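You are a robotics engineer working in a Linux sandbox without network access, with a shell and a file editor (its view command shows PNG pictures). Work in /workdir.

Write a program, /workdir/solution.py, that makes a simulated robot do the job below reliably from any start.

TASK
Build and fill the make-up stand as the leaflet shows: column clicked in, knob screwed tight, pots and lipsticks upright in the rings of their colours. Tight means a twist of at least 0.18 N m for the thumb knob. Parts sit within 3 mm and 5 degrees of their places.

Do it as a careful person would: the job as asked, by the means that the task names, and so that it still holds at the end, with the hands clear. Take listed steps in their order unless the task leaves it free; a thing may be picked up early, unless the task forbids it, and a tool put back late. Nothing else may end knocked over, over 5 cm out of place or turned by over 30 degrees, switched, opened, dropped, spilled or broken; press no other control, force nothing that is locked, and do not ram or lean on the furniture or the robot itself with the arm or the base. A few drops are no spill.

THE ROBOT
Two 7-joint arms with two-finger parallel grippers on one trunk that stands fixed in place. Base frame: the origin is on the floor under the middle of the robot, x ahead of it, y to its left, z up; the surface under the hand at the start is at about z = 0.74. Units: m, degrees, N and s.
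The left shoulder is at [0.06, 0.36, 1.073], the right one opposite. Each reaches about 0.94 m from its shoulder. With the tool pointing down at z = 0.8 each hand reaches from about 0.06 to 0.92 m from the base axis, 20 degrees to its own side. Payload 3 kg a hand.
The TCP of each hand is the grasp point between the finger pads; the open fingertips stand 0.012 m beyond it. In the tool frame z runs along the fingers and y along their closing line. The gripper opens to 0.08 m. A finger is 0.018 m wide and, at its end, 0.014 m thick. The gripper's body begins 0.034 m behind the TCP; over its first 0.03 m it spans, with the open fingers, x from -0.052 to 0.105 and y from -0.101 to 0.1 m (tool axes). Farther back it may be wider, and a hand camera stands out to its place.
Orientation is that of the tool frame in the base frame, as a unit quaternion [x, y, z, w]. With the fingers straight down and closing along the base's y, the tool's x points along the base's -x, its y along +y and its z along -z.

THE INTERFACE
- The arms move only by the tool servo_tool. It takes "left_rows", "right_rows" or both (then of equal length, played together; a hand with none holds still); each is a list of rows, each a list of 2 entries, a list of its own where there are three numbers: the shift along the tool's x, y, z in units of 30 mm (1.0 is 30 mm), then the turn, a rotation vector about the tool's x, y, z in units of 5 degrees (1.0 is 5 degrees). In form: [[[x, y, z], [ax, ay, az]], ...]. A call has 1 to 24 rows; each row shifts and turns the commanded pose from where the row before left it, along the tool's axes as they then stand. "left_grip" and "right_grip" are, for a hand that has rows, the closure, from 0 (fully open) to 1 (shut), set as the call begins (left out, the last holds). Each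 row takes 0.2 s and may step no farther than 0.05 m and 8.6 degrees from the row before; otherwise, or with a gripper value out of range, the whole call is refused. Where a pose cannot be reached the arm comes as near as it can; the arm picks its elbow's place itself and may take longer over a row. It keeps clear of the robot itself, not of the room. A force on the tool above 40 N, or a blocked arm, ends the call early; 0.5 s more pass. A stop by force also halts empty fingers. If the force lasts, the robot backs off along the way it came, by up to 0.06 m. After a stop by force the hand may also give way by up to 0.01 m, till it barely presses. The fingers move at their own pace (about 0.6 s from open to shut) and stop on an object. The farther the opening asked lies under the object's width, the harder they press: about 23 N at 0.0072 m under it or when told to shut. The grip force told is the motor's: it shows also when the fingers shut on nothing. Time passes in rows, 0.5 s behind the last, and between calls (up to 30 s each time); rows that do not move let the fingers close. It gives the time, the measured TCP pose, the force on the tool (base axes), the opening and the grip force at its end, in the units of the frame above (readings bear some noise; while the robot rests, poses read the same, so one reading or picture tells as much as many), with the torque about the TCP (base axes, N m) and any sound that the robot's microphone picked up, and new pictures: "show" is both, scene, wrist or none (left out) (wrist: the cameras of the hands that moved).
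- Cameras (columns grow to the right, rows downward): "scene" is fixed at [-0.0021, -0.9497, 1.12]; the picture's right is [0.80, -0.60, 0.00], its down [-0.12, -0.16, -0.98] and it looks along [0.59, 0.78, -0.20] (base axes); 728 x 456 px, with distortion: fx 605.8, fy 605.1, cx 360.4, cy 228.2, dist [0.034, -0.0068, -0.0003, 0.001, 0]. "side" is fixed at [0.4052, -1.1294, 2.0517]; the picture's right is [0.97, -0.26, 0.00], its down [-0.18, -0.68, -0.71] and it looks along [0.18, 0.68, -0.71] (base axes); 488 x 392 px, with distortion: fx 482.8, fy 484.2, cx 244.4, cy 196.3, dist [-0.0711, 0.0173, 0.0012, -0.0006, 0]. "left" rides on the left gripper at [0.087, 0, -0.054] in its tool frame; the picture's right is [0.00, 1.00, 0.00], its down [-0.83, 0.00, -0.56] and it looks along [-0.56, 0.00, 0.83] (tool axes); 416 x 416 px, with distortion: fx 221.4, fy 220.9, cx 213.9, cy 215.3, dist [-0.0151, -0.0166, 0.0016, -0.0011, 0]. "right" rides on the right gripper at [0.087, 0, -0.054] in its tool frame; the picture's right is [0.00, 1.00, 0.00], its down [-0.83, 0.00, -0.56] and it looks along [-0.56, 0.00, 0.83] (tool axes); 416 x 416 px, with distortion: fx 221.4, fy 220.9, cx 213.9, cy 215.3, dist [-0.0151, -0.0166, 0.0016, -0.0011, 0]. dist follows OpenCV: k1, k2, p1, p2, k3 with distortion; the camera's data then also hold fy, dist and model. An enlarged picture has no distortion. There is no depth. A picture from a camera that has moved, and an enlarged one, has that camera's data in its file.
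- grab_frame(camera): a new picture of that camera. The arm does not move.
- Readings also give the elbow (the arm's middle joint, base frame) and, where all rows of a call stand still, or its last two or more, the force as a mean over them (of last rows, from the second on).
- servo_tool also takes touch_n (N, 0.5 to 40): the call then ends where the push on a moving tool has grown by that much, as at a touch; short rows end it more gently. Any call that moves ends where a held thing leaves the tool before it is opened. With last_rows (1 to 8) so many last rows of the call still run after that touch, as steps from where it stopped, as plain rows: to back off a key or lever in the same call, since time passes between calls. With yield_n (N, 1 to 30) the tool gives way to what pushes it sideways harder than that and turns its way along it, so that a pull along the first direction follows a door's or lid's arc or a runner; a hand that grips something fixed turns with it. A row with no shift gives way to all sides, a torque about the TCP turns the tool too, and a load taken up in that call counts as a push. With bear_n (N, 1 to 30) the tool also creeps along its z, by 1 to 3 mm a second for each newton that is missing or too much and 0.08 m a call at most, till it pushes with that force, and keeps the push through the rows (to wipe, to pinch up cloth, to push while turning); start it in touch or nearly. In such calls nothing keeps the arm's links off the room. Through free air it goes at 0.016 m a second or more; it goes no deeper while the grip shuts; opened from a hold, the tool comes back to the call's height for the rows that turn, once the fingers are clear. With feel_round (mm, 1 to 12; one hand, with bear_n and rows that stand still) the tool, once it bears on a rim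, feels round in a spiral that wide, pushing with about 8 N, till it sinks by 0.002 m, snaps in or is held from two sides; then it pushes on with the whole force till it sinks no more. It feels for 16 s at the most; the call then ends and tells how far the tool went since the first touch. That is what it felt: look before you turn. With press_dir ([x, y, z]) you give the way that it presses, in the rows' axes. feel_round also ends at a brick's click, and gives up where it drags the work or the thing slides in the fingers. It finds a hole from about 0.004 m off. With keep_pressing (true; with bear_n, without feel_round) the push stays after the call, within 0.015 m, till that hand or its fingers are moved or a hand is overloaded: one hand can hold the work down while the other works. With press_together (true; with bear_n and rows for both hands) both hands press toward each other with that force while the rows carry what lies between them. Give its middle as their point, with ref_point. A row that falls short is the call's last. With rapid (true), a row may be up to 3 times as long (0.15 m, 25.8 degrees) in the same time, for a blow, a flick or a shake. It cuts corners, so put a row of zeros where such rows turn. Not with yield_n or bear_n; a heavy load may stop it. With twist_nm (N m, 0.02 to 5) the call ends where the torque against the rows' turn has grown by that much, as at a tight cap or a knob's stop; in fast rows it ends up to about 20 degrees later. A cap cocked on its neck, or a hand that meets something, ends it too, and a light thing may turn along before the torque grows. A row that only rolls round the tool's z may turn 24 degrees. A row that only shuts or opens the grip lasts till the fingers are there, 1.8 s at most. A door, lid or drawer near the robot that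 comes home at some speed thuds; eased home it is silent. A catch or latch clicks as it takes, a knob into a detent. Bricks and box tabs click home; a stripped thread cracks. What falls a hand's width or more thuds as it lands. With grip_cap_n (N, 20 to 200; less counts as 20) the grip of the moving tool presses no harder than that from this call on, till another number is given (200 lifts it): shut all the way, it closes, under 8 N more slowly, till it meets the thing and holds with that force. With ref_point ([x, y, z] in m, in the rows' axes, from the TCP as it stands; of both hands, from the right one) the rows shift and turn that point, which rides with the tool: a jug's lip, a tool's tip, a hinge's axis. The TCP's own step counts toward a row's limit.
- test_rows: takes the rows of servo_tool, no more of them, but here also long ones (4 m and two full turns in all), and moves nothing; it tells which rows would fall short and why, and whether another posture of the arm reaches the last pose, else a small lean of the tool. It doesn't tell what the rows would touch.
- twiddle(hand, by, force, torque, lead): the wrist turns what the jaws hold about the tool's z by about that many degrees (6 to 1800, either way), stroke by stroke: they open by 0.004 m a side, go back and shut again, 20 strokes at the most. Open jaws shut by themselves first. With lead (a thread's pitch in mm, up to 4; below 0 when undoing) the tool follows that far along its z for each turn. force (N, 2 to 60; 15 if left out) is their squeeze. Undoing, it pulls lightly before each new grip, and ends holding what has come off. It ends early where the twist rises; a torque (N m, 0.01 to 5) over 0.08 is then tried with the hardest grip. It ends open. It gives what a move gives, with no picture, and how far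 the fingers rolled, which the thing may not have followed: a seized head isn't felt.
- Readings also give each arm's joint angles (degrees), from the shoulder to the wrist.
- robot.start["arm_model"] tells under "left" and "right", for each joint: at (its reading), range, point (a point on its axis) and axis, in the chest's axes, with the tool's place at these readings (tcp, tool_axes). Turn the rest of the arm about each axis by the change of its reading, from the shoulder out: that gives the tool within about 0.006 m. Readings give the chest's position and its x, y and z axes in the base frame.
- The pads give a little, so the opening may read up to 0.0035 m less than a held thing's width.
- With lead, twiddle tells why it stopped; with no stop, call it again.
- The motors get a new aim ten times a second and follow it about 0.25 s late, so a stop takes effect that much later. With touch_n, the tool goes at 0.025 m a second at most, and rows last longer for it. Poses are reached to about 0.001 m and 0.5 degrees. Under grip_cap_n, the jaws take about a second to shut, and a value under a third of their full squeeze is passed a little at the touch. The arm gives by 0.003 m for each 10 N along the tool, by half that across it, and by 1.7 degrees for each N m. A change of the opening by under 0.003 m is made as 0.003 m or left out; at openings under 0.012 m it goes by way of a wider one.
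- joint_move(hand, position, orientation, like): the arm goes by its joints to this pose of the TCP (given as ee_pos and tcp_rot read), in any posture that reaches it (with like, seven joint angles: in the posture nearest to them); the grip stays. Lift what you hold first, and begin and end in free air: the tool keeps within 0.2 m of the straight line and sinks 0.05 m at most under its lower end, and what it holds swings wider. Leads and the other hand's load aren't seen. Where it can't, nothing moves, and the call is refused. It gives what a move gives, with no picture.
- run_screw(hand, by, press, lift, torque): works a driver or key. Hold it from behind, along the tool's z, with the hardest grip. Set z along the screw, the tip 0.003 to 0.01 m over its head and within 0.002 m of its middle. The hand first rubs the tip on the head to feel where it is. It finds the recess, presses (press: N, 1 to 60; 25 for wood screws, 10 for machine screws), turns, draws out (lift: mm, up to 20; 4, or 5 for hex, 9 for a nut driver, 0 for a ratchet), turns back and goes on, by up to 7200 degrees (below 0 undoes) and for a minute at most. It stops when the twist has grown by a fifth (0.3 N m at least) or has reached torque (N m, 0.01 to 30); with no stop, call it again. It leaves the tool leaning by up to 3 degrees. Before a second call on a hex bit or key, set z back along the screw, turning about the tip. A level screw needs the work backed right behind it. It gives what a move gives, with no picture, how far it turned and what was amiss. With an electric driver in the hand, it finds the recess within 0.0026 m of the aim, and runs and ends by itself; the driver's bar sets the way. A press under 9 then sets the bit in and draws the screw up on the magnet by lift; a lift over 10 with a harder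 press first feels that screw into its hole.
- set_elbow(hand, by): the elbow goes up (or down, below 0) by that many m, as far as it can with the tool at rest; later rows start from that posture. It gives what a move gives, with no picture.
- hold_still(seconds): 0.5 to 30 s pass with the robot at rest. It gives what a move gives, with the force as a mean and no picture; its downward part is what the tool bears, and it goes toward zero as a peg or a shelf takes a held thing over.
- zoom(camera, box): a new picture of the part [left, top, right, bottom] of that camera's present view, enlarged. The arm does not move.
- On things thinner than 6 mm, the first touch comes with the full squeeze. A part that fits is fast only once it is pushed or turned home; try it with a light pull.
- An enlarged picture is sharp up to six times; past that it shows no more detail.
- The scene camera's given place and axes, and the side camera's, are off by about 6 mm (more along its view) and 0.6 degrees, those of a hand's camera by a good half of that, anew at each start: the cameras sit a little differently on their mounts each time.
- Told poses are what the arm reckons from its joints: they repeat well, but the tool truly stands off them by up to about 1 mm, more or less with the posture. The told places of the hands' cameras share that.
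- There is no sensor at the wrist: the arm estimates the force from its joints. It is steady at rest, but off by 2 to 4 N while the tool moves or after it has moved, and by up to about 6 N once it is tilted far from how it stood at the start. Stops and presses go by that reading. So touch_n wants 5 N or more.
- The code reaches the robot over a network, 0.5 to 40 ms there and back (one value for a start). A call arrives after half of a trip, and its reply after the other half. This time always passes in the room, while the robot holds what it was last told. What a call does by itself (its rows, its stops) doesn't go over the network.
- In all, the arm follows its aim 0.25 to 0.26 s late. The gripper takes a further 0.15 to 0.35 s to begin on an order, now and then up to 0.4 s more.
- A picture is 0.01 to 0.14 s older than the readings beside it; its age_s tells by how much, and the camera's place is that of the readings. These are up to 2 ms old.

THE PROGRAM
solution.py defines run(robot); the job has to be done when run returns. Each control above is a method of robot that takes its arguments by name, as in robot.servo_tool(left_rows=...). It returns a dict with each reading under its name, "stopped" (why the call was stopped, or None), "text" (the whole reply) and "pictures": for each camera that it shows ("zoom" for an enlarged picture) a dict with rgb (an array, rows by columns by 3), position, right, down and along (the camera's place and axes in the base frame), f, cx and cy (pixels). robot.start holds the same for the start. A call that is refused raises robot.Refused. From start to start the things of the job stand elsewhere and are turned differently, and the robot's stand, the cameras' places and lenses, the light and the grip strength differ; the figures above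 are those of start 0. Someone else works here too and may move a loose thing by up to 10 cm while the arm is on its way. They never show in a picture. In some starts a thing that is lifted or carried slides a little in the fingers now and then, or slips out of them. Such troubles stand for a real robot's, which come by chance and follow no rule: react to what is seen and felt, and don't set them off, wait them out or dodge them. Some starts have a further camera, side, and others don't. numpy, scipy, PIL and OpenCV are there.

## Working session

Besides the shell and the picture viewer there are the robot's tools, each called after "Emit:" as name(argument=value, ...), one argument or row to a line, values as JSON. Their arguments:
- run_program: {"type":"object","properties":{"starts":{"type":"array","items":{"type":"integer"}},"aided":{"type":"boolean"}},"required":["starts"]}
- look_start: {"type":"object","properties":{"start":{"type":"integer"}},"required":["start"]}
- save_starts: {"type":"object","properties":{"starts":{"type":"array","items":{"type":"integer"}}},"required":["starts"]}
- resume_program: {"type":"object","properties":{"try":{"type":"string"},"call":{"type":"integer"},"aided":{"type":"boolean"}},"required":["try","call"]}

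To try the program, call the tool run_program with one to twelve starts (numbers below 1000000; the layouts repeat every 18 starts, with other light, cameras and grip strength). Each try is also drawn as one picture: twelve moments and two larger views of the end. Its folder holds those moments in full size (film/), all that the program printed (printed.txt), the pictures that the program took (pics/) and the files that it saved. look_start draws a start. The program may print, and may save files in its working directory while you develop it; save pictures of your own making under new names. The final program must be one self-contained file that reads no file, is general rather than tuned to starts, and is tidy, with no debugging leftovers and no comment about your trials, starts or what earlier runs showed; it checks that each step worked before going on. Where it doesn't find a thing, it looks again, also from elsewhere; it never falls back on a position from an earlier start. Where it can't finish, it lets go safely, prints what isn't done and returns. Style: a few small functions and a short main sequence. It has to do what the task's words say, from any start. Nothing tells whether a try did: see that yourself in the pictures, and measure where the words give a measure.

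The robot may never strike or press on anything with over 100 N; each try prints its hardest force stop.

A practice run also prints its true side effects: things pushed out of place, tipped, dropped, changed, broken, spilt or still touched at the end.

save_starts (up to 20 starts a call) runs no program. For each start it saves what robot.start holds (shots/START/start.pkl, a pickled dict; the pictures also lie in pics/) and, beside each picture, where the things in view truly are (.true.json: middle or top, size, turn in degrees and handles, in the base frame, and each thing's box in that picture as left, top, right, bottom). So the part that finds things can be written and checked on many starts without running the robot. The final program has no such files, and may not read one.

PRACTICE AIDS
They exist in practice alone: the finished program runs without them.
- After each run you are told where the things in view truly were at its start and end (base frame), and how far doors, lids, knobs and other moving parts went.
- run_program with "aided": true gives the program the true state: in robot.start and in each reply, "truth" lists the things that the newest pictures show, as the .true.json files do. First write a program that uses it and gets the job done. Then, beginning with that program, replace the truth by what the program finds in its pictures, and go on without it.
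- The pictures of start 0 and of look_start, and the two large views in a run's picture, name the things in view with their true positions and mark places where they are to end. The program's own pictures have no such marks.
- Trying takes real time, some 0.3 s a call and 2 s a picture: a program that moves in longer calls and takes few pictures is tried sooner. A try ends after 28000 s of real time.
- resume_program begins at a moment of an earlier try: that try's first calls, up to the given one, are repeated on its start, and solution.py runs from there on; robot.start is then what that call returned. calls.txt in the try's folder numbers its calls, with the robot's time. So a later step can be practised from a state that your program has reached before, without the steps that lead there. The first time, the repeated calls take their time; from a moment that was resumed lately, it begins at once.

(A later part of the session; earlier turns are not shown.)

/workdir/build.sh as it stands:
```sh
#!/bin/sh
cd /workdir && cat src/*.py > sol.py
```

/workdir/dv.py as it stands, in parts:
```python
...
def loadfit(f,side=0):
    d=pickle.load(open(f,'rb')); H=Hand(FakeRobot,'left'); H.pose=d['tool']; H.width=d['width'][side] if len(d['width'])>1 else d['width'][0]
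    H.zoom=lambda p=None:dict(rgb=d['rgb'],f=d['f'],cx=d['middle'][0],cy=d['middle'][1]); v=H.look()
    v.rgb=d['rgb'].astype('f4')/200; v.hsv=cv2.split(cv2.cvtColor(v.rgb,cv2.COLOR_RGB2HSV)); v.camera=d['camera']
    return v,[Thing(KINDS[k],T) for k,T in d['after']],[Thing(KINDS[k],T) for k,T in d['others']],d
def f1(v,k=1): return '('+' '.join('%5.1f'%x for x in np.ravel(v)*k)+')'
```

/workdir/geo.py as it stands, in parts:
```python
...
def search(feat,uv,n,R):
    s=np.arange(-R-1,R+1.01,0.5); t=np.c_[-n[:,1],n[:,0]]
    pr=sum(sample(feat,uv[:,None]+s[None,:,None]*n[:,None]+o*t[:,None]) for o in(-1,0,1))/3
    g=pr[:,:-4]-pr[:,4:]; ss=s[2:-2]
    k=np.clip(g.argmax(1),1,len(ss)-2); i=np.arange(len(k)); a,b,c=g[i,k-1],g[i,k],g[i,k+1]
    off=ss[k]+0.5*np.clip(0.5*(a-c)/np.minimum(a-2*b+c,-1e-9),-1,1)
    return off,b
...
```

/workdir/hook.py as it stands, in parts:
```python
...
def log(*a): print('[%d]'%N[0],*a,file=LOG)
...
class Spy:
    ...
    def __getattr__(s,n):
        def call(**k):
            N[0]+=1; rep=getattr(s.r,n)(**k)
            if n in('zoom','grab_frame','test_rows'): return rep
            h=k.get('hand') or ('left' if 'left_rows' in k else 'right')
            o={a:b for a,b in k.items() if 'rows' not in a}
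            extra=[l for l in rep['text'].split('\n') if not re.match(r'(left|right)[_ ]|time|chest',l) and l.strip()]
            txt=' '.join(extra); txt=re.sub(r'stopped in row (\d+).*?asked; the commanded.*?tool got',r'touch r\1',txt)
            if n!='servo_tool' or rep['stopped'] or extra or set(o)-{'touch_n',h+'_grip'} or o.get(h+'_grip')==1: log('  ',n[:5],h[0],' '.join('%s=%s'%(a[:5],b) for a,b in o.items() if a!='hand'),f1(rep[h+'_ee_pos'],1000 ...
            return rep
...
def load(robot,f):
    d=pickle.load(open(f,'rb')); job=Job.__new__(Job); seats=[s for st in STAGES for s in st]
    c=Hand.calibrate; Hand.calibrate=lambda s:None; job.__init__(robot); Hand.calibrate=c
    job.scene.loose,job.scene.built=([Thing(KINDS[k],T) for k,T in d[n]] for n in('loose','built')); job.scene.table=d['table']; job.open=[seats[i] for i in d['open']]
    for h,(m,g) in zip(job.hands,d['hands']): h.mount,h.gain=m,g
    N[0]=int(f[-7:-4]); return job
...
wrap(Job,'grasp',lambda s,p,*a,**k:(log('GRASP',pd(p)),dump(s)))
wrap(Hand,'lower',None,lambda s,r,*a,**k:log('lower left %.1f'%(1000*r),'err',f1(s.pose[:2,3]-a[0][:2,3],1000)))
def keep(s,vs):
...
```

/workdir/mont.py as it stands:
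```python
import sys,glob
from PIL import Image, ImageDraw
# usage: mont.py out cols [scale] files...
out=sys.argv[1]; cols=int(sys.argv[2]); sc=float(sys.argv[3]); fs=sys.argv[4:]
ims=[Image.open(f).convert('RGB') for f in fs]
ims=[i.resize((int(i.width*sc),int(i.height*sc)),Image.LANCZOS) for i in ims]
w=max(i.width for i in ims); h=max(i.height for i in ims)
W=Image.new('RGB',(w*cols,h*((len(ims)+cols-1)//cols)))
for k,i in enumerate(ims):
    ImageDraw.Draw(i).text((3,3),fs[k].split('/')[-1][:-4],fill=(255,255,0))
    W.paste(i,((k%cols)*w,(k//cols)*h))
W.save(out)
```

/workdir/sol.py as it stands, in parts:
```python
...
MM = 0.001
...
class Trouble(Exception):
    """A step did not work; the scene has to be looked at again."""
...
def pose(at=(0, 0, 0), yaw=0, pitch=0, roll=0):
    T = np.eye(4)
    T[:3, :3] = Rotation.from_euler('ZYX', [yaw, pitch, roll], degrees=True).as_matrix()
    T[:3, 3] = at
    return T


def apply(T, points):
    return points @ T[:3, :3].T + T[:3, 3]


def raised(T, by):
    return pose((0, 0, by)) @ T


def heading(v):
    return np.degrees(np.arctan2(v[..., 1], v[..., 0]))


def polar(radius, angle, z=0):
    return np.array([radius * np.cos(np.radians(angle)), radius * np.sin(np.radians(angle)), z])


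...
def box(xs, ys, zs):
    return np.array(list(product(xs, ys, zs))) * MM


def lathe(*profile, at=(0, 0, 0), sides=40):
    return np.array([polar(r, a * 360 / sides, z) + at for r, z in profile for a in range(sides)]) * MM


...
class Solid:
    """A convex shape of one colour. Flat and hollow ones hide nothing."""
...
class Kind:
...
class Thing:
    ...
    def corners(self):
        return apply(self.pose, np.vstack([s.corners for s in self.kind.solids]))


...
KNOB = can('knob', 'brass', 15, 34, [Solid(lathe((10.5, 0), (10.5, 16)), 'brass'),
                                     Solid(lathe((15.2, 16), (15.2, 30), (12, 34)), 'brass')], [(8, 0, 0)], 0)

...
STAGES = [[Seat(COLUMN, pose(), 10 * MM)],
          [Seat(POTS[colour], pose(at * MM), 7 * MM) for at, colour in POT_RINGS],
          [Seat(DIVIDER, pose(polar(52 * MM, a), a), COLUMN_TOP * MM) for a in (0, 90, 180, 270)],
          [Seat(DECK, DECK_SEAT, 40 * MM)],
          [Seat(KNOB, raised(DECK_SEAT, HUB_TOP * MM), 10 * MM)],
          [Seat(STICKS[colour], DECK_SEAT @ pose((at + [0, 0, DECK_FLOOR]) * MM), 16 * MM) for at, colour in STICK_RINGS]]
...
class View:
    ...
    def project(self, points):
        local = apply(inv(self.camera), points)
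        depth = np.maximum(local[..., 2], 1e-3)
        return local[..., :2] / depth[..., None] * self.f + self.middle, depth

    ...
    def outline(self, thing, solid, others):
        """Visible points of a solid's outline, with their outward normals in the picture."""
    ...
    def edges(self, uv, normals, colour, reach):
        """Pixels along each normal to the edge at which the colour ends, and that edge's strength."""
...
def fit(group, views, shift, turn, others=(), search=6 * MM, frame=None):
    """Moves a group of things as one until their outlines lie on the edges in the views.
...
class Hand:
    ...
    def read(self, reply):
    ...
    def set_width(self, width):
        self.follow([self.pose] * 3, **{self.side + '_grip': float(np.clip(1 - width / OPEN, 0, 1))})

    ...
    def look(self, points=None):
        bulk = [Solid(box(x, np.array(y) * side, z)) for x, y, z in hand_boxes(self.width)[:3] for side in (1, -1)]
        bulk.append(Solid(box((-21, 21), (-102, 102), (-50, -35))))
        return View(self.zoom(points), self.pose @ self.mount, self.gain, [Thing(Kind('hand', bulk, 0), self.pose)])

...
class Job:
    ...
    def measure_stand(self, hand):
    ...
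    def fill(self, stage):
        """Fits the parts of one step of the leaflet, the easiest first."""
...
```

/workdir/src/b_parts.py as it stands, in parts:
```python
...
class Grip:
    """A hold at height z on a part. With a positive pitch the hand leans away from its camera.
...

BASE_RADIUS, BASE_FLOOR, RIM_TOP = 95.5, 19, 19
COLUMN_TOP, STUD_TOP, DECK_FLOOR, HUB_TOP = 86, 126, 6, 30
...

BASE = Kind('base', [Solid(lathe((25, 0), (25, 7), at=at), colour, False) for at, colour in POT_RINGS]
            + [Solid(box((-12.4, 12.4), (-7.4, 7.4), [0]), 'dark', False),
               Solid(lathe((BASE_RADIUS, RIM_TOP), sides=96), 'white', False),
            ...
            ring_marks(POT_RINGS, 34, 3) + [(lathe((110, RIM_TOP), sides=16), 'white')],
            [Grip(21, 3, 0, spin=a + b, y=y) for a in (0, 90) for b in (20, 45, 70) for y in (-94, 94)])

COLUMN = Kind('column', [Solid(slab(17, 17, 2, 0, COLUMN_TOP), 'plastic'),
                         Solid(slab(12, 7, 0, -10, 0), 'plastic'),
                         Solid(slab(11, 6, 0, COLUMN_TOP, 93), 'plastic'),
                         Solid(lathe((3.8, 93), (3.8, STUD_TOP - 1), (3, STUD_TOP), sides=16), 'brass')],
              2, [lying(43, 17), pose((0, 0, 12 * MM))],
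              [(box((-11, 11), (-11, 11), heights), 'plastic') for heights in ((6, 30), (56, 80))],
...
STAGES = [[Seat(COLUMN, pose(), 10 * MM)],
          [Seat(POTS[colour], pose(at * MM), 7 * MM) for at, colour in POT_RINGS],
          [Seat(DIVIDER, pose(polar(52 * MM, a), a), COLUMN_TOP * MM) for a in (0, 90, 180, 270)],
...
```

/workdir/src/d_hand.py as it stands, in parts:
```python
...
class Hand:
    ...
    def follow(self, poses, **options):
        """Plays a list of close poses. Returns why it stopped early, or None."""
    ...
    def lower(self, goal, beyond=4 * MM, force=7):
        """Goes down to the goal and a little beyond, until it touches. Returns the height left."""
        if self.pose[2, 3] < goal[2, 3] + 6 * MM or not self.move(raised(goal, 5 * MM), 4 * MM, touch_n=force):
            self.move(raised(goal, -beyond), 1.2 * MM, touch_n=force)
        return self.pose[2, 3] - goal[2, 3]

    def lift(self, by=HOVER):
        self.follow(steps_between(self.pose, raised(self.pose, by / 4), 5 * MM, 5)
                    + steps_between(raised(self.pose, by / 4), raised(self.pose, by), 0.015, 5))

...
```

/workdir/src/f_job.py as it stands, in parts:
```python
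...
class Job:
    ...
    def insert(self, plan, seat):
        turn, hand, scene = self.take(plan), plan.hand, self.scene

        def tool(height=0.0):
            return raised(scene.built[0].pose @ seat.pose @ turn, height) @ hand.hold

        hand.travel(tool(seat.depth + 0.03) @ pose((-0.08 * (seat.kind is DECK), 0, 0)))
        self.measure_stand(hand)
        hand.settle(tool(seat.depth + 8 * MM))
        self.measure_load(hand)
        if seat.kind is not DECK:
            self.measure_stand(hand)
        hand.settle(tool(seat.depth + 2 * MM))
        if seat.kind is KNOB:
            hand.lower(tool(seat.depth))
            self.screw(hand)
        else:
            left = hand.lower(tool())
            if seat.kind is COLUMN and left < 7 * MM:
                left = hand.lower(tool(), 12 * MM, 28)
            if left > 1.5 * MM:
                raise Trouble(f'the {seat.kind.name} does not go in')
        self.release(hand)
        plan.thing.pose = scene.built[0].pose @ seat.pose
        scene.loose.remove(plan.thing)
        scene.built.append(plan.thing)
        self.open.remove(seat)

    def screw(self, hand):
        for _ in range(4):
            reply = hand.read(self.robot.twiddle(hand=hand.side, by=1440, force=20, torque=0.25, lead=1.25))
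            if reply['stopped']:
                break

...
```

View /workdir/v/a.png

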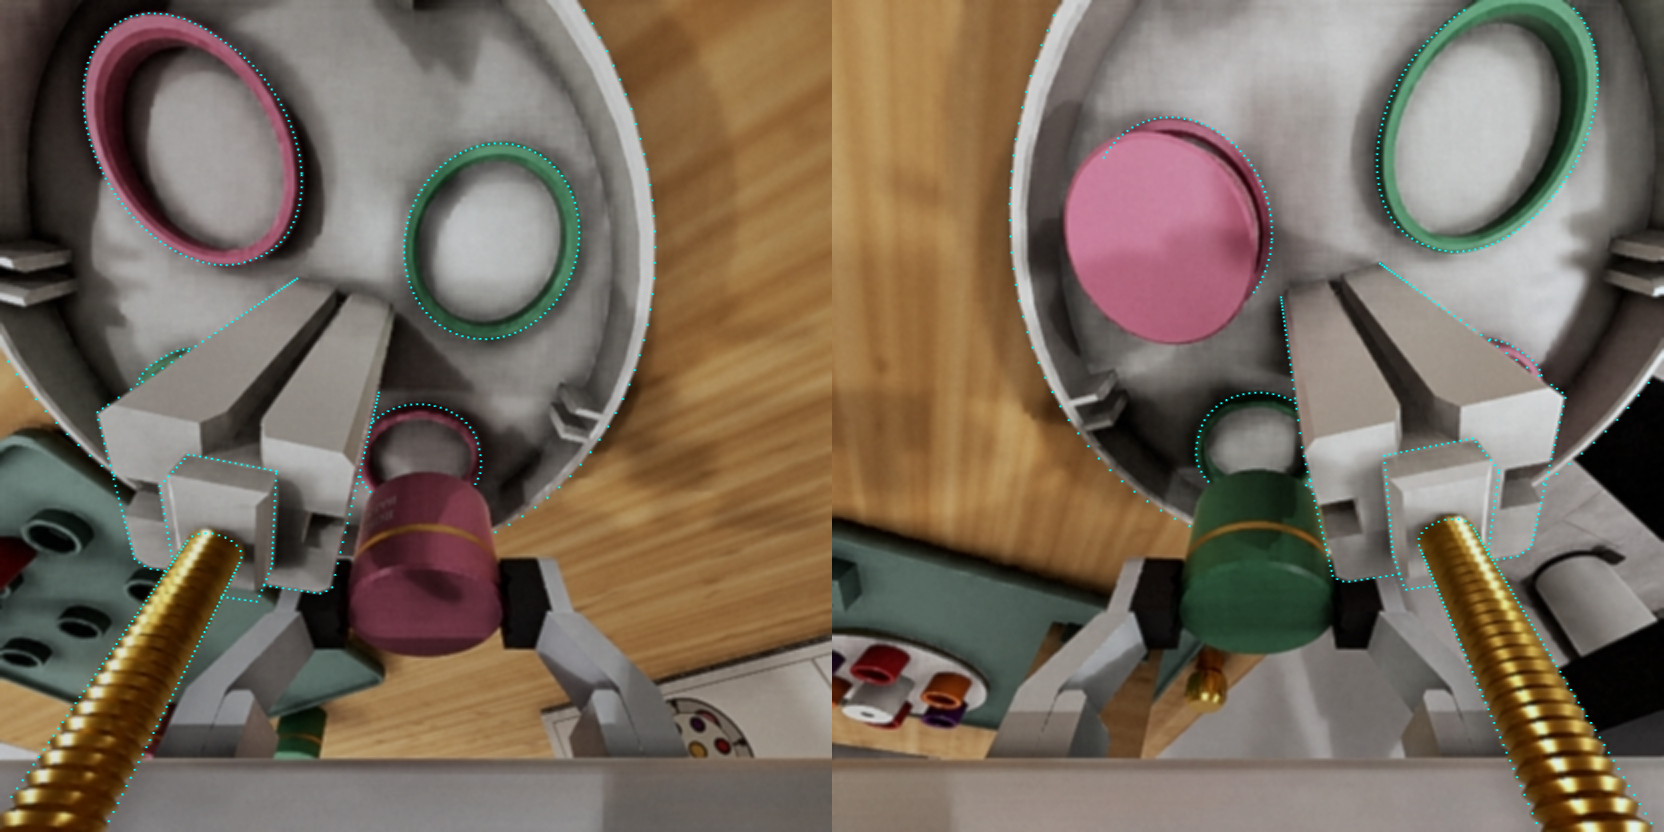

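```bash
cd /workdir && cat > cal.py <<'E'
# model calibration: Gauss-Newton on shape parameters with a free pose per view
from dv import *
def calibrate(make,p0,data,prior=(3,3,3,1.5,1.5,3),iters=6,sig=1.0):
    """make(p)->list of Kinds (same solids layout); data: (view,[poses],others)"""
    p=np.array(p0,float); n=len(p); poses=[list(d[1]) for d in data]
    for it in range(iters):
        K=make(p); Kd=[make(p+.05*np.eye(n)[i]) for i in range(n)]; A=np.eye(n)/sig**2; b=-(p-p0)/sig**2; tot=[]
        for j,(v,_,o) in enumerate(data):
            G=[Thing(k,T) for k,T in zip(K,poses[j])]; m=fit(G,[v],prior[:3],prior[3:],o,search=.002); poses[j]=[g.pose for g in G]
            F=pose(G[0].corners().mean(0)); H=np.zeros((6+n,6+n)); g=np.zeros(6+n); H[:6,:6]=np.diag(1/np.r_[np.array(prior[:3])*MM,np.radians(prior[3:])]**2)
            for ti,t in enumerate(G):
                for si,s in enumerate(t.kind.solids):
                    if not s.colour: continue
                    P,N=v.outline(t,s,G+o)
                    if not len(P): continue
                    uv,dep=v.project(P); px=dep.mean()/v.f; off,st=v.edges(uv,N,s.colour,np.ceil(max(2.5,.0006/px)))
                    sl=np.c_[N*v.f,-((uv-v.middle)*N).sum(1)]/dep[:,None]@v.camera[:3,:3].T
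                    J=np.c_[sl,np.cross(P-F[:3,3],sl)]
                    C=v.project(apply(t.pose,s.corners))[0]; base=(N@C.T).max(1) if len(C)>2 else (N@C.T).mean(1)
                    Jp=[]
                    for i in range(n):
                        C2=v.project(apply(t.pose,Kd[i][ti].solids[si].corners))[0]; Jp.append(((N@C2.T).max(1) if len(C)>2 else (N@C2.T).mean(1))-base)
                    J=np.c_[J,np.array(Jp).T/.05]; w=np.clip(st/.1,0,1)/(.6+off**2)/(4+(.3*MM/px)**2)
                    H+=J.T@(J*w[:,None]); g+=J.T@(w*off)
            X=H[6:,:6]@inv(H[:6,:6]); A+=H[6:,6:]-X@H[:6,6:]; b+=g[6:]-X@g[:6]; tot.append(m)
        p+=np.linalg.solve(A,b)
        if it in(0,iters-1): print('match %.3f'%np.mean(tot),p.round(2),'+-',np.sqrt(np.diag(inv(A))).round(2))
    return p,poses
def side(f):
    import re; L=open(f.rsplit('/',1)[0]+'/log.txt').read(); n=int(re.search(r'fit_(\d+)',f).group(1)); s=0
    for m in re.finditer(r'\[(\d+)\] GRASP .*? (left|right) cost',L):
        if int(m.group(1))<n: s=m.group(2)=='right'
    return int(s)
E
cat > t12.py <<'E'
from cal import *
import glob
def make(p):
    ro,h,ch,rr,R,top,hx,hy=p
    return [Kind('b',[Solid(lathe((ro,0),(ro,h-.8),(ro-ch,h),at=polar(rr,45+90*k)),('pink','green')[k%2],False) for k in range(4)]+[Solid(box((-hx,hx),(-hy,hy),[0]),'dark',False),Solid(lathe((R,top),sides=96),'white',False),Solid(lathe((R,-18),(R,0)))],2)]
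D=[]
for f in sorted(glob.glob('runs/011_start23/fit_*base.pkl')):
    v,g,o,d=loadfit(f,side(f)); D.append((v,[raised(g[0].pose,-.001)],o+g[1:]))
def mk(q): return make([q[0],q[1],q[2],q[3],95.5,q[4],q[5],q[6]])
p,P=calibrate(mk,[24.8,8,.5,57,20,12.4,7.4],D)
for T in P: print(f1(T[0][:3,3],1000),end='')
E
python3 t12.py
```

```text
match 0.764 [24.84  8.14  0.6  57.03 19.69 12.17  7.09] +- [0.05 0.16 0.13 0.07 0.15 0.17 0.16]
match 0.757 [24.84  8.43  1.38 57.05 19.58 12.1   6.8 ] +- [0.04 0.13 0.48 0.06 0.14 0.16 0.13]
(709.3  38.4 759.4)(645.5   0.1 758.6)(644.9   0.4 757.6)(645.6   0.4 758.2)(643.9  -0.8 759.4)(644.4  -0.7 759.2)(646.0  -2.8 759.1)(646.3  -2.9 757.1)(645.7  -3.1 757.6)(645.7  -3.2 757.7)
```

```bash
cd /workdir && python3 - <<'E'
p='src/b_parts.py'; s=open(p).read()
s=s.replace("95.5, 19, 19","95.5, 18, 20").replace("lathe((25, 0), (25, 7), at=at)","lathe((24.85, 0), (24.85, 7.4), (24, 8.2), at=at)").replace("box((-12.4, 12.4), (-7.4, 7.4), [0])","box((-12.3, 12.3), (-7.2, 7.2), [0])")
s=s.replace("pose(at * MM), 7 * MM)","pose(at * MM), 8 * MM)").replace("Grip(21, 3,","Grip(22, 3,")
open(p,'w').write(s)
p='src/d_hand.py'; s=open(p).read()
s=s.replace('''    def lift(''','''    def feel(self):
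        """Bears down lightly and feels round until the held part sinks into its hole."""
        self.follow([self.pose] * 2, bear_n=8, feel_round=4, press_dir=(-self.pose[2, :3]).tolist())

    def lift(''')
open(p,'w').write(s)
p='src/f_job.py'; s=open(p).read()
s=s.replace("""            left = hand.lower(tool())
            if seat.kind is COLUMN and left < 7 * MM:
                left = hand.lower(tool(), 12 * MM, 28)
            if left > 1.5 * MM:
                raise Trouble(f'the {seat.kind.name} does not go in')
""","""            self.sink(hand, tool(), 4 * MM if seat.kind is COLUMN else 2 * MM)
            if seat.kind is COLUMN:
                self.click(hand)
""")
s=s.replace('''    def screw(''','''    def sink(self, hand, goal, slack):
        for _ in range(3):
            left = hand.lower(goal)
            if left < slack:
                return
            hand.feel()
            goal = raised(hand.pose, goal[2, 3] - hand.pose[2, 3])
        raise Trouble(f'the {hand.load.kind.name} does not go in')

    def click(self, hand):
        hand.sounds = ''
        for force in (15, 26):
            hand.lower(hand.pose, 12 * MM, force)
            if 'snap' in hand.sounds:
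                return
        raise Trouble('the column does not click in')

    def screw(''')
open(p,'w').write(s)
E
./build.sh; cat > solution.py <<'E'
import sys; sys.path.insert(0,'/workdir')
import hook, sol
def run(robot):
    sol.run(hook.Spy(robot))
E
cp solution.py full.py
```

```text
(no output)
```

Emit:
run_program(
  starts=[23],
)

```text
start 23: the program crashed; ended at 457 s after 277 calls; force stops 0; side effects: none; picture: runs/013_start23/film.png
truly, at the start (base frame, m): stand base middle [0.71, 0.037, 0.759], turned -48.0 degrees; pink balm pot middle [0.816, -0.195, 0.765], turned -20.0 degrees; green balm pot middle [0.904, -0.259, 0.758], turned -1.0 degrees; pink balm pot middle [0.819, -0.342, 0.765], turned -146.0 degrees; green balm pot middle [0.578, -0.249, 0.758], turned 153.0 degrees; bamboo divider middle [0.662, 0.437, 0.782], turned 0.0 degrees; bamboo divider middle [0.662, 0.379, 0.782], turned 0.0 degrees; bamboo divider middle [0.662, 0.321, 0.782], turned 0.0 degrees; bamboo divider middle [0.662, 0.263, 0.782], turned 0.0 degrees; upper deck middle [0.798, 0.398, 0.762], turned -90.0 degrees; red-cased lipstick middle [0.645, -0.227, 0.783], turned -41.0 degrees; purple-cased lipstick middle [0.66, -0.297, 0.783], turned 10.0 degrees; orange-cased lipstick middle [0.815, -0.286, 0.783], turned -27.0 degrees; red-cased lipstick middle [0.765, -0.264, 0.783], turned 145.0 degrees; purple-cased lipstick middle [0.627, -0.365, 0.783], turned 139.0 degrees; orange-cased lipstick middle [0.76, -0.306, 0.783], turned 69.0 degrees
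truly, at the end (base frame, m): stand base middle [0.646, -0.001, 0.759], turned -47.0 degrees; pink balm pot middle [0.702, -0.003, 0.776], turned -82.0 degrees; green balm pot middle [0.644, -0.059, 0.776], turned 117.0 degrees; pink balm pot middle [0.589, 0.001, 0.776], turned 79.0 degrees; green balm pot middle [0.648, 0.055, 0.776], turned -134.0 degrees; bamboo divider middle [0.61, 0.037, 0.793], turned 133.0 degrees; bamboo divider middle [0.608, -0.036, 0.793], turned -137.0 degrees; bamboo divider middle [0.684, 0.035, 0.793], turned 43.0 degrees; bamboo divider middle [0.682, -0.039, 0.793], turned -48.0 degrees; upper deck middle [0.646, -0.001, 0.858], turned -47.0 degrees; red-cased lipstick middle [0.645, -0.227, 0.783], turned -41.0 degrees; purple-cased lipstick middle [0.66, -0.297, 0.783], turned 10.0 degrees; orange-cased lipstick middle [0.815, -0.286, 0.783], turned -27.0 degrees; red-cased lipstick middle [0.765, -0.264, 0.783], turned 145.0 degrees; purple-cased lipstick middle [0.627, -0.365, 0.783], turned 139.0 degrees; orange-cased lipstick middle [0.76, -0.306, 0.783], turned 69.0 degrees
Traceback (most recent call last):
  File "solution.py", line 4, in run
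    sol.run(hook.Spy(robot))
    ~~~~~~~^^^^^^^^^^^^^^^^^
  File "/workdir/sol.py", line 992, in run
    job.fill(stage)
    ~~~~~~~~^^^^^^^
  File "/workdir/sol.py", line 982, in fill
    self.insert(*min(plans, key=lambda pair: pair[0].cost))
    ~~~~~~~~~~~^^^^^^^^^^^^^^^^^^^^^^^^^^^^^^^^^^^^^^^^^^^^
  File "/workdir/sol.py", line 923, in insert
    turn, hand, scene = self.take(plan), plan.hand, self.scene
                        ~~~~~~~~~^^^^^^
  File "/workdir/sol.py", line 854, in take
    self.grasp(plan)
    ~~~~~~~~~~^^^^^^
  File "/workdir/hook.py", line 46, in g
    r=f(s,*a,**k)
  File "/workdir/sol.py", line 842, in grasp
    self.measure(hand, [thing])
    ~~~~~~~~~~~~^^^^^^^^^^^^^^^
  File "/workdir/sol.py", line 815, in measure
    raise Trouble(f'the {thing.kind.name} is not where it was')
sol.Trouble: the knob is not where it was
```

```bash
cd /workdir; tail -n +17 runs/013_start23/log.txt | cut -c1-230
```

```text
[56]    servo l touch=15 (643.8 2.5 838.7) F (0.9 0.4 1.4) w33.9 stopped in row 8 (left hand): the force on the tool changed by as much as was asked; the commanded pose now lies on the row's line, as far along as the tool got touc
[56] lower left 0.0 err (0.0 0.1)
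[57]    servo l touch=26 (643.7 2.5 837.6) F (-2.7 1.3 23.5) w33.9  heard: snap
[57] lower left -1.1 err (-0.1 0.0)
[59] GRASP green pot right cost 3.0 tilt 0 dir -70 cam 165 reach 0.449 at (575.2 -250.3 769.6)
[64] fit pot m0.75 (0.9 0.4 -0.7) yaw -0.0 at (576.1 -249.9 740.0)
[67] lower left -0.7 err (-0.4 0.2)
[68]    servo r right=1.0 (575.8 -249.7 768.4) F (0.5 -0.2 1.4) w41.8  
[70] held pot m0.93 (-1.3 -0.2 -0.9) (-0.4 0.3 -0.0)
[72] fit base m0.68 (-0.8 -2.3 0.2) yaw 0.3 at (645.3 -2.5 758.4)
[76] held pot m0.77 (-0.0 0.1 0.1) (-0.1 -0.4 0.0)
[77] fit base m0.73 (0.2 -0.2 0.6) yaw -0.4 at (645.5 -2.8 759.0)
[82] lower left -0.8 err (-0.2 0.3)
[84] GRASP pink pot right cost 3.0 tilt 0 dir -78 cam -150 reach 0.689 at (813.4 -197.3 776.4)
[87] fit pot m0.98 (1.5 0.7 0.5) yaw -0.0 at (814.9 -196.6 747.9)
[90] lower left -0.1 err (0.3 -0.2)
[91]    servo r right=1.0 (815.0 -196.3 777.3) F (-0.3 -0.6 -0.5) w41.2  
[93] held pot m0.97 (-0.3 0.0 0.9) (-0.5 0.5 -0.0)
[95] fit base m0.60 (-1.1 2.4 -0.7) yaw 0.6 at (644.4 -0.4 758.2)
[98] held pot m0.80 (0.0 0.0 -0.0) (-0.3 0.3 -0.0)
[99] fit base m0.74 (0.3 0.3 -0.5) yaw -0.2 at (644.7 -0.1 757.8)
[104]    servo r touch=7 (702.3 -2.5 788.3) F (0.2 -1.0 0.9) w41.2 stopped in row 8 (right hand): the force on the tool changed by as much as was asked; the commanded pose now lies on the row's line, as far along as the tool got t
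[104] lower left 0.7 err (0.9 -0.5)
[106] GRASP green pot right cost 3.1 tilt 30 dir -15 cam 165 reach 0.692 at (898.7 -259.7 774.1)
[109] fit pot m0.64 (1.4 1.1 -1.0) yaw 0.0 at (902.5 -259.2 738.7)
[112] lower left 0.2 err (-0.1 -0.5)
[113]    servo r right=1.0 (899.8 -259.1 773.1) F (-1.5 1.2 0.3) w40.9  
[115] held pot m0.73 (-2.0 -0.1 -0.2) (0.1 -0.2 -0.0)
[118] fit base m0.63 (1.8 -3.7 -0.4) yaw -0.4 at (646.5 -3.8 757.4)
[122] held pot m0.71 (-0.8 0.0 0.3) (0.0 0.4 -0.0)
[123] fit base m0.55 (0.1 0.1 0.1) yaw 0.1 at (646.6 -3.7 757.4)
[127]    servo r touch=7 (645.8 -65.8 798.8) F (1.3 0.8 4.6) w40.9 stopped in row 2 (right hand): the force on the tool changed by as much as was asked; the commanded pose now lies on the row's line, as far along as the tool got t
[127] lower left 8.3 err (0.5 -0.3)
[128]    servo r bear_=8 feel_=4 press=[0.4981544201836772, -0.00418758457239396, 0.8670782189554259] (644.7 -63.0 790.9) F (1.0 1.3 4.8) w40.9 stopped in row 2 (right hand): it sank and bears again, or is held from two sides; the
[129]    servo r touch=7 (644.7 -63.0 790.9) F (0.3 1.7 4.6) w40.9 stopped in row 4 (right hand): the force on the tool changed by as much as was asked; the commanded pose now lies on the row's line, as far along as the tool got t
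[129] lower left 0.4 err (0.0 0.0)
[131] GRASP pink pot right cost 3.6 tilt 0 dir 2 cam 105 reach 0.673 at (815.9 -344.5 781.9)
[135] fit pot m0.96 (1.9 3.4 0.6) yaw 0.0 at (817.8 -341.1 747.5)
[138] lower left 0.3 err (0.7 0.5)
[139]    servo r right=1.0 (818.5 -340.8 782.8) F (0.2 -0.4 0.0) w40.9  
[141] held pot m0.76 (-1.9 -0.1 0.8) (0.0 -0.0 0.0)
[144] fit base m0.79 (0.5 0.5 0.5) yaw 0.1 at (647.2 -3.2 758.0)
[147] held pot m0.82 (0.2 0.1 -0.3) (-0.1 0.6 -0.0)
[148] fit base m0.76 (0.0 0.6 0.0) yaw 0.1 at (647.2 -2.6 758.0)
[153]    servo r touch=7 (591.2 -1.5 794.1) F (-1.2 0.8 1.5) w40.9 stopped in row 7 (right hand): the force on the tool changed by as much as was asked; the commanded pose now lies on the row's line, as far along as the tool got t
[153] lower left 0.6 err (-0.5 -0.1)
[155] GRASP divider left cost 0.1 tilt 0 dir 83 cam -180 reach 0.525 at (662.1 263.0 808.7)
[160] fit divider m0.99 (0.7 -0.0 0.0) yaw -0.2 at (662.9 263.0 745.8)
[163] lower left 0.1 err (-0.4 -0.2)
[164]    servo l left_=1.0 (662.5 262.8 808.9) F (2.2 0.8 0.9) w4.1  
[166] held divider m0.88 (0.4 -0.1 -1.5) (0.0 0.2 -0.0)
[168] fit base m0.81 (-1.5 2.6 0.4) yaw -0.1 at (645.7 -0.0 758.3)
[170] held divider m0.74 (0.6 0.1 -0.4) (-0.0 0.4 -0.1)
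[171] fit base m0.86 (0.5 -0.2 0.2) yaw -0.2 at (646.1 -0.3 758.6)
[175]    servo l touch=7 (681.8 -39.5 837.4) F (1.5 -0.5 0.7) w4.1 stopped in row 19 (left hand): the force on the tool changed by as much as was asked; the commanded pose now lies on the row's line, as far along as the tool got t
[175] lower left 17.8 err (-0.3 -0.3)
[176]    servo l bear_=8 feel_=4 press=[0.013636190754534552, -0.0037713716062159567, 0.9998999105200048] (681.3 -39.3 820.0) F (0.9 -0.2 1.3) w4.1 stopped in row 2 (left hand): it sank and bears again, or is held from two sides; 
[177]    servo l touch=7 (681.8 -39.6 820.0) F (0.6 -0.7 1.1) w4.1 stopped in row 4 (left hand): the force on the tool changed by as much as was asked; the commanded pose now lies on the row's line, as far along as the tool got to
[177] lower left 0.4 err (0.5 -0.3)
[179] GRASP divider left cost 0.1 tilt 0 dir 74 cam -180 reach 0.518 at (662.0 320.4 810.6)
[182] fit divider m0.95 (-0.1 0.5 0.1) yaw -0.1 at (661.9 320.9 747.8)
[185] lower left 0.0 err (-0.6 0.3)
[186]    servo l left_=1.0 (661.4 321.2 810.8) F (0.7 0.3 -1.2) w3.2  
[188] held divider m0.91 (0.6 -0.1 0.4) (0.2 0.1 -0.1)
[190] fit base m0.84 (-0.3 -1.3 -0.5) yaw 0.2 at (645.8 -1.6 758.1)
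[194] held divider m0.67 (0.3 0.0 -0.3) (-0.1 0.2 -0.0)
[195] fit base m0.84 (0.2 -0.1 0.3) yaw 0.1 at (646.0 -1.7 758.3)
[200]    servo l touch=7 (684.2 34.3 822.0) F (0.9 -1.1 -0.9) w3.2 stopped in row 6 (left hand): the force on the tool changed by as much as was asked; the commanded pose now lies on the row's line, as far along as the tool got to
[200] lower left 0.6 err (-0.5 -0.1)
[202] GRASP divider left cost 0.1 tilt 0 dir -66 cam -180 reach 0.517 at (661.9 378.4 809.9)
[205] fit divider m0.94 (-1.0 0.4 0.3) yaw -0.2 at (660.9 378.8 747.2)
[208] lower left -1.1 err (-0.1 -0.5)
[209]    servo l left_=1.0 (660.8 378.3 809.2) F (1.1 2.1 0.3) w4.1  
[211] held divider m0.78 (0.2 -0.1 -1.3) (-0.0 -0.2 -0.1)
[214] fit base m0.89 (0.5 1.7 -0.3) yaw 0.1 at (646.5 0.1 758.1)
[218] held divider m0.87 (-1.3 0.1 0.1) (-0.0 -0.1 -0.1)
[219] fit base m0.89 (0.5 -0.2 0.2) yaw -0.1 at (646.9 -0.1 758.2)
[224]    servo l touch=7 (610.2 -35.1 820.5) F (3.4 0.8 1.6) w4.1 stopped in row 7 (left hand): the force on the tool changed by as much as was asked; the commanded pose now lies on the row's line, as far along as the tool got tou
[224] lower left 0.5 err (0.5 -0.3)
[226] GRASP divider left cost 1.7 tilt 0 dir 68 cam 180 reach 0.522 at (661.7 436.6 809.7)
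[230] fit divider m0.96 (-0.7 0.3 0.4) yaw 0.2 at (661.0 436.9 747.1)
[233] lower left 0.1 err (0.4 0.1)
[234]    servo l left_=1.0 (661.3 437.0 810.3) F (2.7 1.0 0.8) w3.8  
[236] held divider m0.78 (0.7 -0.1 -0.5) (-0.0 0.5 -0.1)
[239] fit base m0.89 (-0.4 -0.7 -0.1) yaw -0.1 at (646.6 -0.8 758.2)
[243] held divider m0.78 (0.1 0.0 0.4) (0.0 -0.3 -0.1)
[244] fit base m0.86 (0.3 -0.2 0.0) yaw 0.1 at (646.9 -1.0 758.2)
[249]    servo l touch=7 (610.8 37.0 822.0) F (5.8 -2.8 0.9) w3.5 stopped in row 9 (left hand): the force on the tool changed by as much as was asked; the commanded pose now lies on the row's line, as far along as the tool got tou
[249] lower left 0.9 err (-0.2 -0.7)
[251] GRASP deck left cost 0.0 tilt 0 dir 45 cam 90 reach 0.657 at (797.8 397.6 772.8)
[255] fit deck m0.89 (0.4 1.5 -0.2) yaw 0.4 at (798.1 399.1 747.6)
[258] lower left -0.7 err (-0.4 0.0)
[259]    servo l left_=1.0 (797.5 399.2 772.1) F (2.7 -0.3 1.3) w31.6  
[261] held deck m0.66 (0.2 -0.1 -0.3) (0.3 -0.5 0.3)
[263] fit base m0.81 (-1.3 1.0 -0.7) yaw 0.0 at (645.7 -0.0 757.4)
[267] held deck m0.71 (0.0 -0.0 0.2) (-0.4 0.1 0.1)
[272]    servo l touch=7 (645.9 -0.1 868.5) F (3.4 -0.3 1.6) w31.6 stopped in row 8 (left hand): the force on the tool changed by as much as was asked; the commanded pose now lies on the row's line, as far along as the tool got to
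[272] lower left 0.2 err (-0.0 0.0)
[274] GRASP knob left cost 0.0 tilt 0 dir -125 cam -180 reach 0.451 at (580.8 273.6 766.1)
[277] fit knob m0.39 (-0.7 0.8 0.6) yaw -0.0 at (580.1 274.4 740.7)
[277] TROUBLE the knob is not where it was
```

```bash
cd /workdir && python3 - <<'E'
s=open('hook.py').read()
a=s.index("            txt=' '.join(extra)"); b=s.index("            return rep\n        return call")
s=s[:a]+"""            txt=' '.join(l for l in extra if not l.startswith('stopped')); st=rep['stopped'] or ''; touch='changed by as much' in st
            st='touch' if touch else re.sub(r'stopped in row \\d+ \\(\\w+ hand\\): |; the commanded.*','',st)
            if n!='servo_tool' or (st and not touch) or txt or set(o)-{'touch_n',h+'_grip'}: log('  ',n[:5],h[0],' '.join('%s=%s'%(a[:5],b) for a,b in o.items() if a not in('hand','press_dir')),f1(rep[h+'_ee_pos'],1000),'F',f1(rep[h+'_force']),'w%.1f'%(1000*rep[h+'_grip_width']),st[:200],txt[:500])
"""+s[b:]
s=s.replace("log('lower left %.1f'%(1000*r),'err',f1(s.pose[:2,3]-a[0][:2,3],1000))","log('lower %.1f'%(1000*r),f1(s.pose[:2,3]-a[0][:2,3],1000),'Fz %.0f'%s.force[2])")
open('hook.py','w').write(s)
E
cd runs/013_start23; python3 ../../mont.py ../../v/a.png 4 1 fit_277*.jpg fit_160*.jpg fit_170*.jpg fit_171*.jpg fit_218*.jpg fit_255*.jpg fit_263*.jpg fit_267*.jpg
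```

```text
(no output)
```

View /workdir/v/a.png

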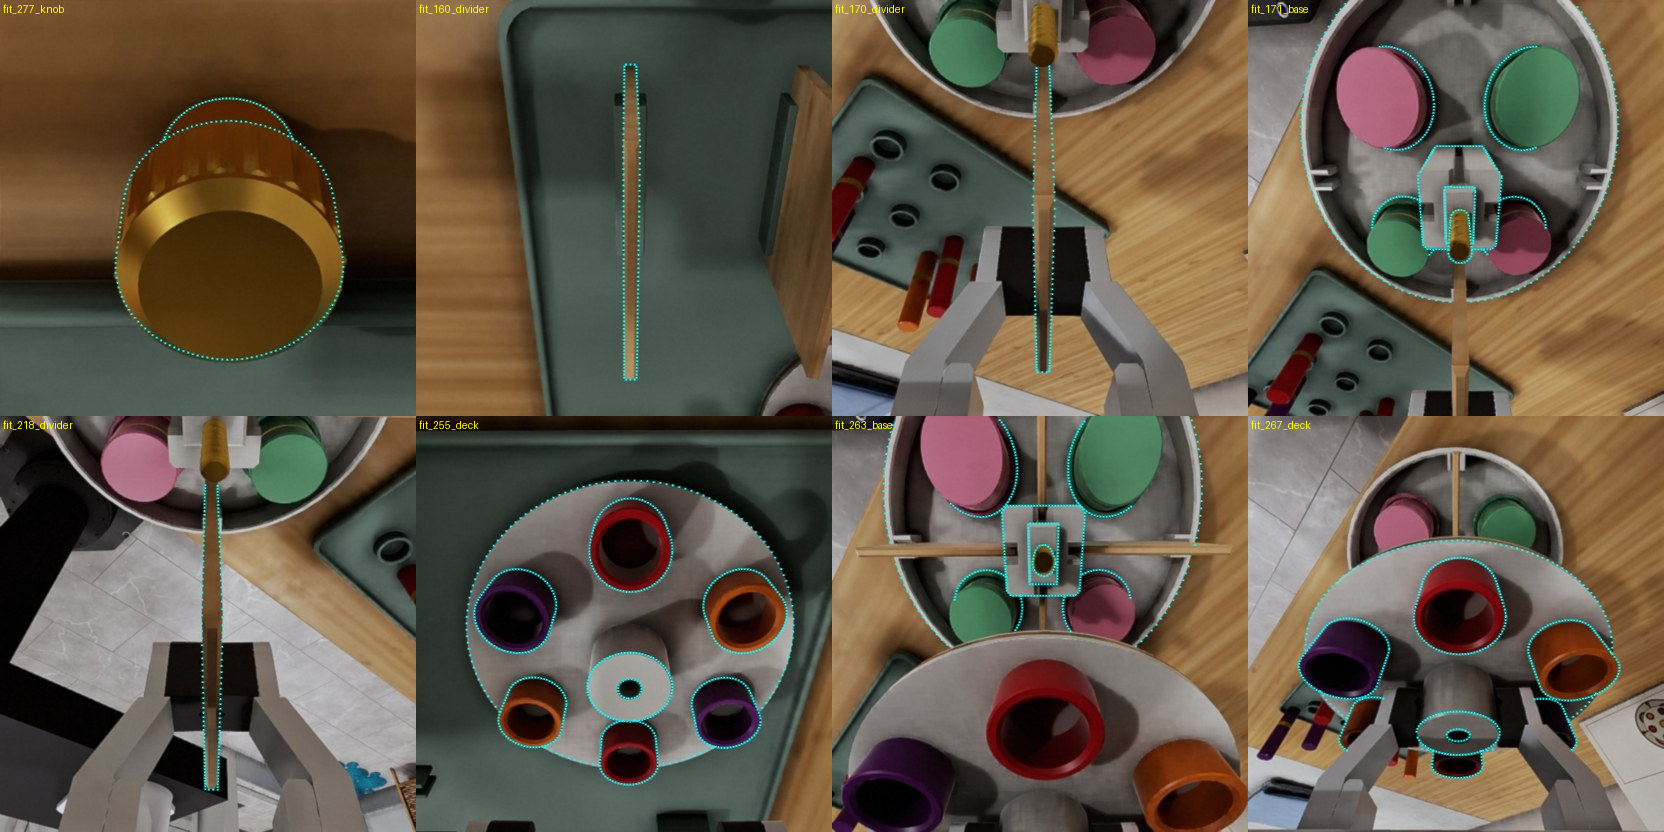

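```bash
cd /workdir && python3 - <<'E'
p='src/b_parts.py'; s=open(p).read()
s=s.replace("""Solid(lathe((15.2, 16), (15.2, 30), (12, 34)), 'brass')]""","""Solid(lathe((15.2, 16), (15.2, 31), (12, 34)), 'brass'),
                                     Solid(lathe((12, 34)), 'brass', False)]""")
open(p,'w').write(s)
p='src/f_job.py'; s=open(p).read()
s=s.replace("< 0.4:","< 0.3:")
open(p,'w').write(s)
E
./build.sh; cat > solution.py <<'E'
import sys; sys.path.insert(0,'/workdir')
import hook, sol
from sol import *
def screw(self,hand):
    for k in range(4):
        reply=hand.read(self.robot.twiddle(hand=hand.side,by=1080,force=20,torque=.25,lead=1.25))
        hook.log(reply['time'],reply['stopped'],reply['left_wrist_torque'])
        hand.look(hand.load.corners()); self.measure_stand(hand)
        if reply['stopped']: break
    raise SystemExit
Job.screw=screw
def run(robot):
    job=hook.load(hook.Spy(robot),'/workdir/runs/013_start23/state_274.pkl')
    try: job.fill(STAGES[4])
    except SystemExit: pass
E
```

```text
(no output)
```

Emit:
resume_program(
  try="013_start23",
  call=274,
)

```text
start 23: the program ran to its end; ended at 636 s after 29 calls; force stops 0; side effects: none; picture: runs/014_start23/film.png
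truly, at the start (base frame, m): stand base middle [0.71, 0.037, 0.759], turned -48.0 degrees; pink balm pot middle [0.816, -0.195, 0.765], turned -20.0 degrees; green balm pot middle [0.904, -0.259, 0.758], turned -1.0 degrees; pink balm pot middle [0.819, -0.342, 0.765], turned -146.0 degrees; green balm pot middle [0.578, -0.249, 0.758], turned 153.0 degrees; bamboo divider middle [0.662, 0.437, 0.782], turned 0.0 degrees; bamboo divider middle [0.662, 0.379, 0.782], turned 0.0 degrees; bamboo divider middle [0.662, 0.321, 0.782], turned 0.0 degrees; bamboo divider middle [0.662, 0.263, 0.782], turned 0.0 degrees; upper deck middle [0.798, 0.398, 0.762], turned -90.0 degrees; red-cased lipstick middle [0.645, -0.227, 0.783], turned -41.0 degrees; purple-cased lipstick middle [0.66, -0.297, 0.783], turned 10.0 degrees; orange-cased lipstick middle [0.815, -0.286, 0.783], turned -27.0 degrees; red-cased lipstick middle [0.765, -0.264, 0.783], turned 145.0 degrees; purple-cased lipstick middle [0.627, -0.365, 0.783], turned 139.0 degrees; orange-cased lipstick middle [0.76, -0.306, 0.783], turned 69.0 degrees
truly, at the end (base frame, m): stand base middle [0.646, -0.002, 0.759], turned -51.0 degrees; pink balm pot middle [0.702, -0.008, 0.776], turned -85.0 degrees; green balm pot middle [0.64, -0.06, 0.776], turned 113.0 degrees; pink balm pot middle [0.589, 0.003, 0.776], turned 75.0 degrees; green balm pot middle [0.651, 0.054, 0.776], turned -138.0 degrees; bamboo divider middle [0.612, 0.038, 0.793], turned 129.0 degrees; bamboo divider middle [0.605, -0.035, 0.793], turned -141.0 degrees; bamboo divider middle [0.686, 0.031, 0.793], turned 38.0 degrees; bamboo divider middle [0.679, -0.043, 0.793], turned -51.0 degrees; upper deck middle [0.646, -0.002, 0.858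], turned -51.0 degrees; red-cased lipstick middle [0.645, -0.227, 0.783], turned -41.0 degrees; purple-cased lipstick middle [0.66, -0.297, 0.783], turned 10.0 degrees; orange-cased lipstick middle [0.815, -0.286, 0.783], turned -27.0 degrees; red-cased lipstick middle [0.765, -0.264, 0.783], turned 145.0 degrees; purple-cased lipstick middle [0.627, -0.365, 0.783], turned 139.0 degrees; orange-cased lipstick middle [0.76, -0.306, 0.783], turned 69.0 degrees
```

```bash
cd /workdir; cat runs/014_start23/log.txt | cut -c1-700
```

```text
[274] GRASP knob left cost 0.0 tilt 0 dir -125 cam -180 reach 0.451 at (580.8 273.6 766.1)
[277] fit knob m0.57 (-0.9 1.1 0.3) yaw 0.0 at (579.9 274.7 740.4)
[280] lower -0.4 (-0.2 -0.7) Fz 1
[283] held knob m0.69 (0.2 -0.1 -0.7) (0.1 -0.6 -0.0)
[285] fit deck m0.89 (-0.2 0.3 0.3) yaw 0.1 at (645.4 0.3 843.7)
[289] held knob m0.54 (0.1 0.0 0.1) (-0.0 0.1 -0.0)
[290] fit deck m0.80 (-0.2 -0.1 0.5) yaw 0.1 at (645.2 0.2 844.2)
[294] lower -2.3 (0.2 0.1) Fz 4
[295]    twidd l by=1080 force=20 torqu=0.25 lead=1.25 (645.9 -0.2 903.3) F (1.9 -1.2 0.0) w45.2  fingers rolled: 1080.0 strokes: 7
[295] 544.4 None [0.05, 0.09, -0.12]
[297] fit deck m0.72 (2.4 -1.9 -0.2) yaw 0.1 at (647.6 -1.6 844.0)
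[298]    twidd l by=1080 force=20 torqu=0.25 lead=1.25 (646.7 -1.2 900.9) F (0.9 -0.1 -0.7) w44.9  fingers rolled: 920.0 strokes: 6
[298] 609.4 None [-0.04, 0.08, -0.16]
[300] fit deck m0.67 (-0.5 -0.5 -0.6) yaw -0.1 at (647.1 -2.1 843.5)
[301]    twidd l by=1080 force=20 torqu=0.25 lead=1.25 (645.8 -2.2 900.8) F (2.8 1.8 -1.0) w45.2 the twist at the wrist rose to the torque asked for fingers rolled: 135.0 strokes: 3
[301] 635.7 the twist at the wrist rose to the torque asked for [-0.3, 0.16, -0.11]
[303] fit deck m0.69 (0.5 0.0 0.3) yaw -3.8 at (647.6 -2.1 843.8)
```

```bash
cd /workdir && tail -4 runs/014_start23/calls.txt && cat > solution.py <<'E'
import sys; sys.path.insert(0,'/workdir')
import hook, sol
from sol import *
def run(robot):
    job=hook.load(robot,'/workdir/runs/013_start23/state_274.pkl'); h=job.hands[0]
    Z=[[0,0,0],[0,0,0]]
    def tq(**k):
        r=h.read(robot.servo_tool(left_rows=[Z]*4,**k)); return round(r['left_wrist_torque'][2],3),round(r['left_force'][2],1)
    def yaw():
        job.measure_stand(h); return round(float(heading(job.scene.built[-1].pose[:3,0])),1)
    print('open',tq(),tq(),yaw()); h.set_width(0); print('shut',tq(),h.width,yaw())
    for k in range(4):
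        r=h.read(robot.servo_tool(left_rows=[[[0,0,0],[0,0,.2]]]*2)); print('free',round(float(heading(h.pose[:3,0])),1),round(r['left_wrist_torque'][2],3),tq(),yaw())
    print('press',tq(bear_n=20))
    for k in range(6):
        r=h.read(robot.servo_tool(left_rows=[[[0,0,0],[0,0,.2]]]*3,bear_n=20,keep_pressing=True)); print('pressed',round(float(heading(h.pose[:3,0])),1),round(r['left_wrist_torque'][2],3),round(r['left_force'][2],1),yaw(),[l for l in r['text'].split('\n') if 'heard' in l])
    h.set_width(.045); print('open',tq())
E
```

```text
300 609.5 s zoom
301 635.7 s twiddle
302 635.8 s zoom
303 635.8 s zoom
```

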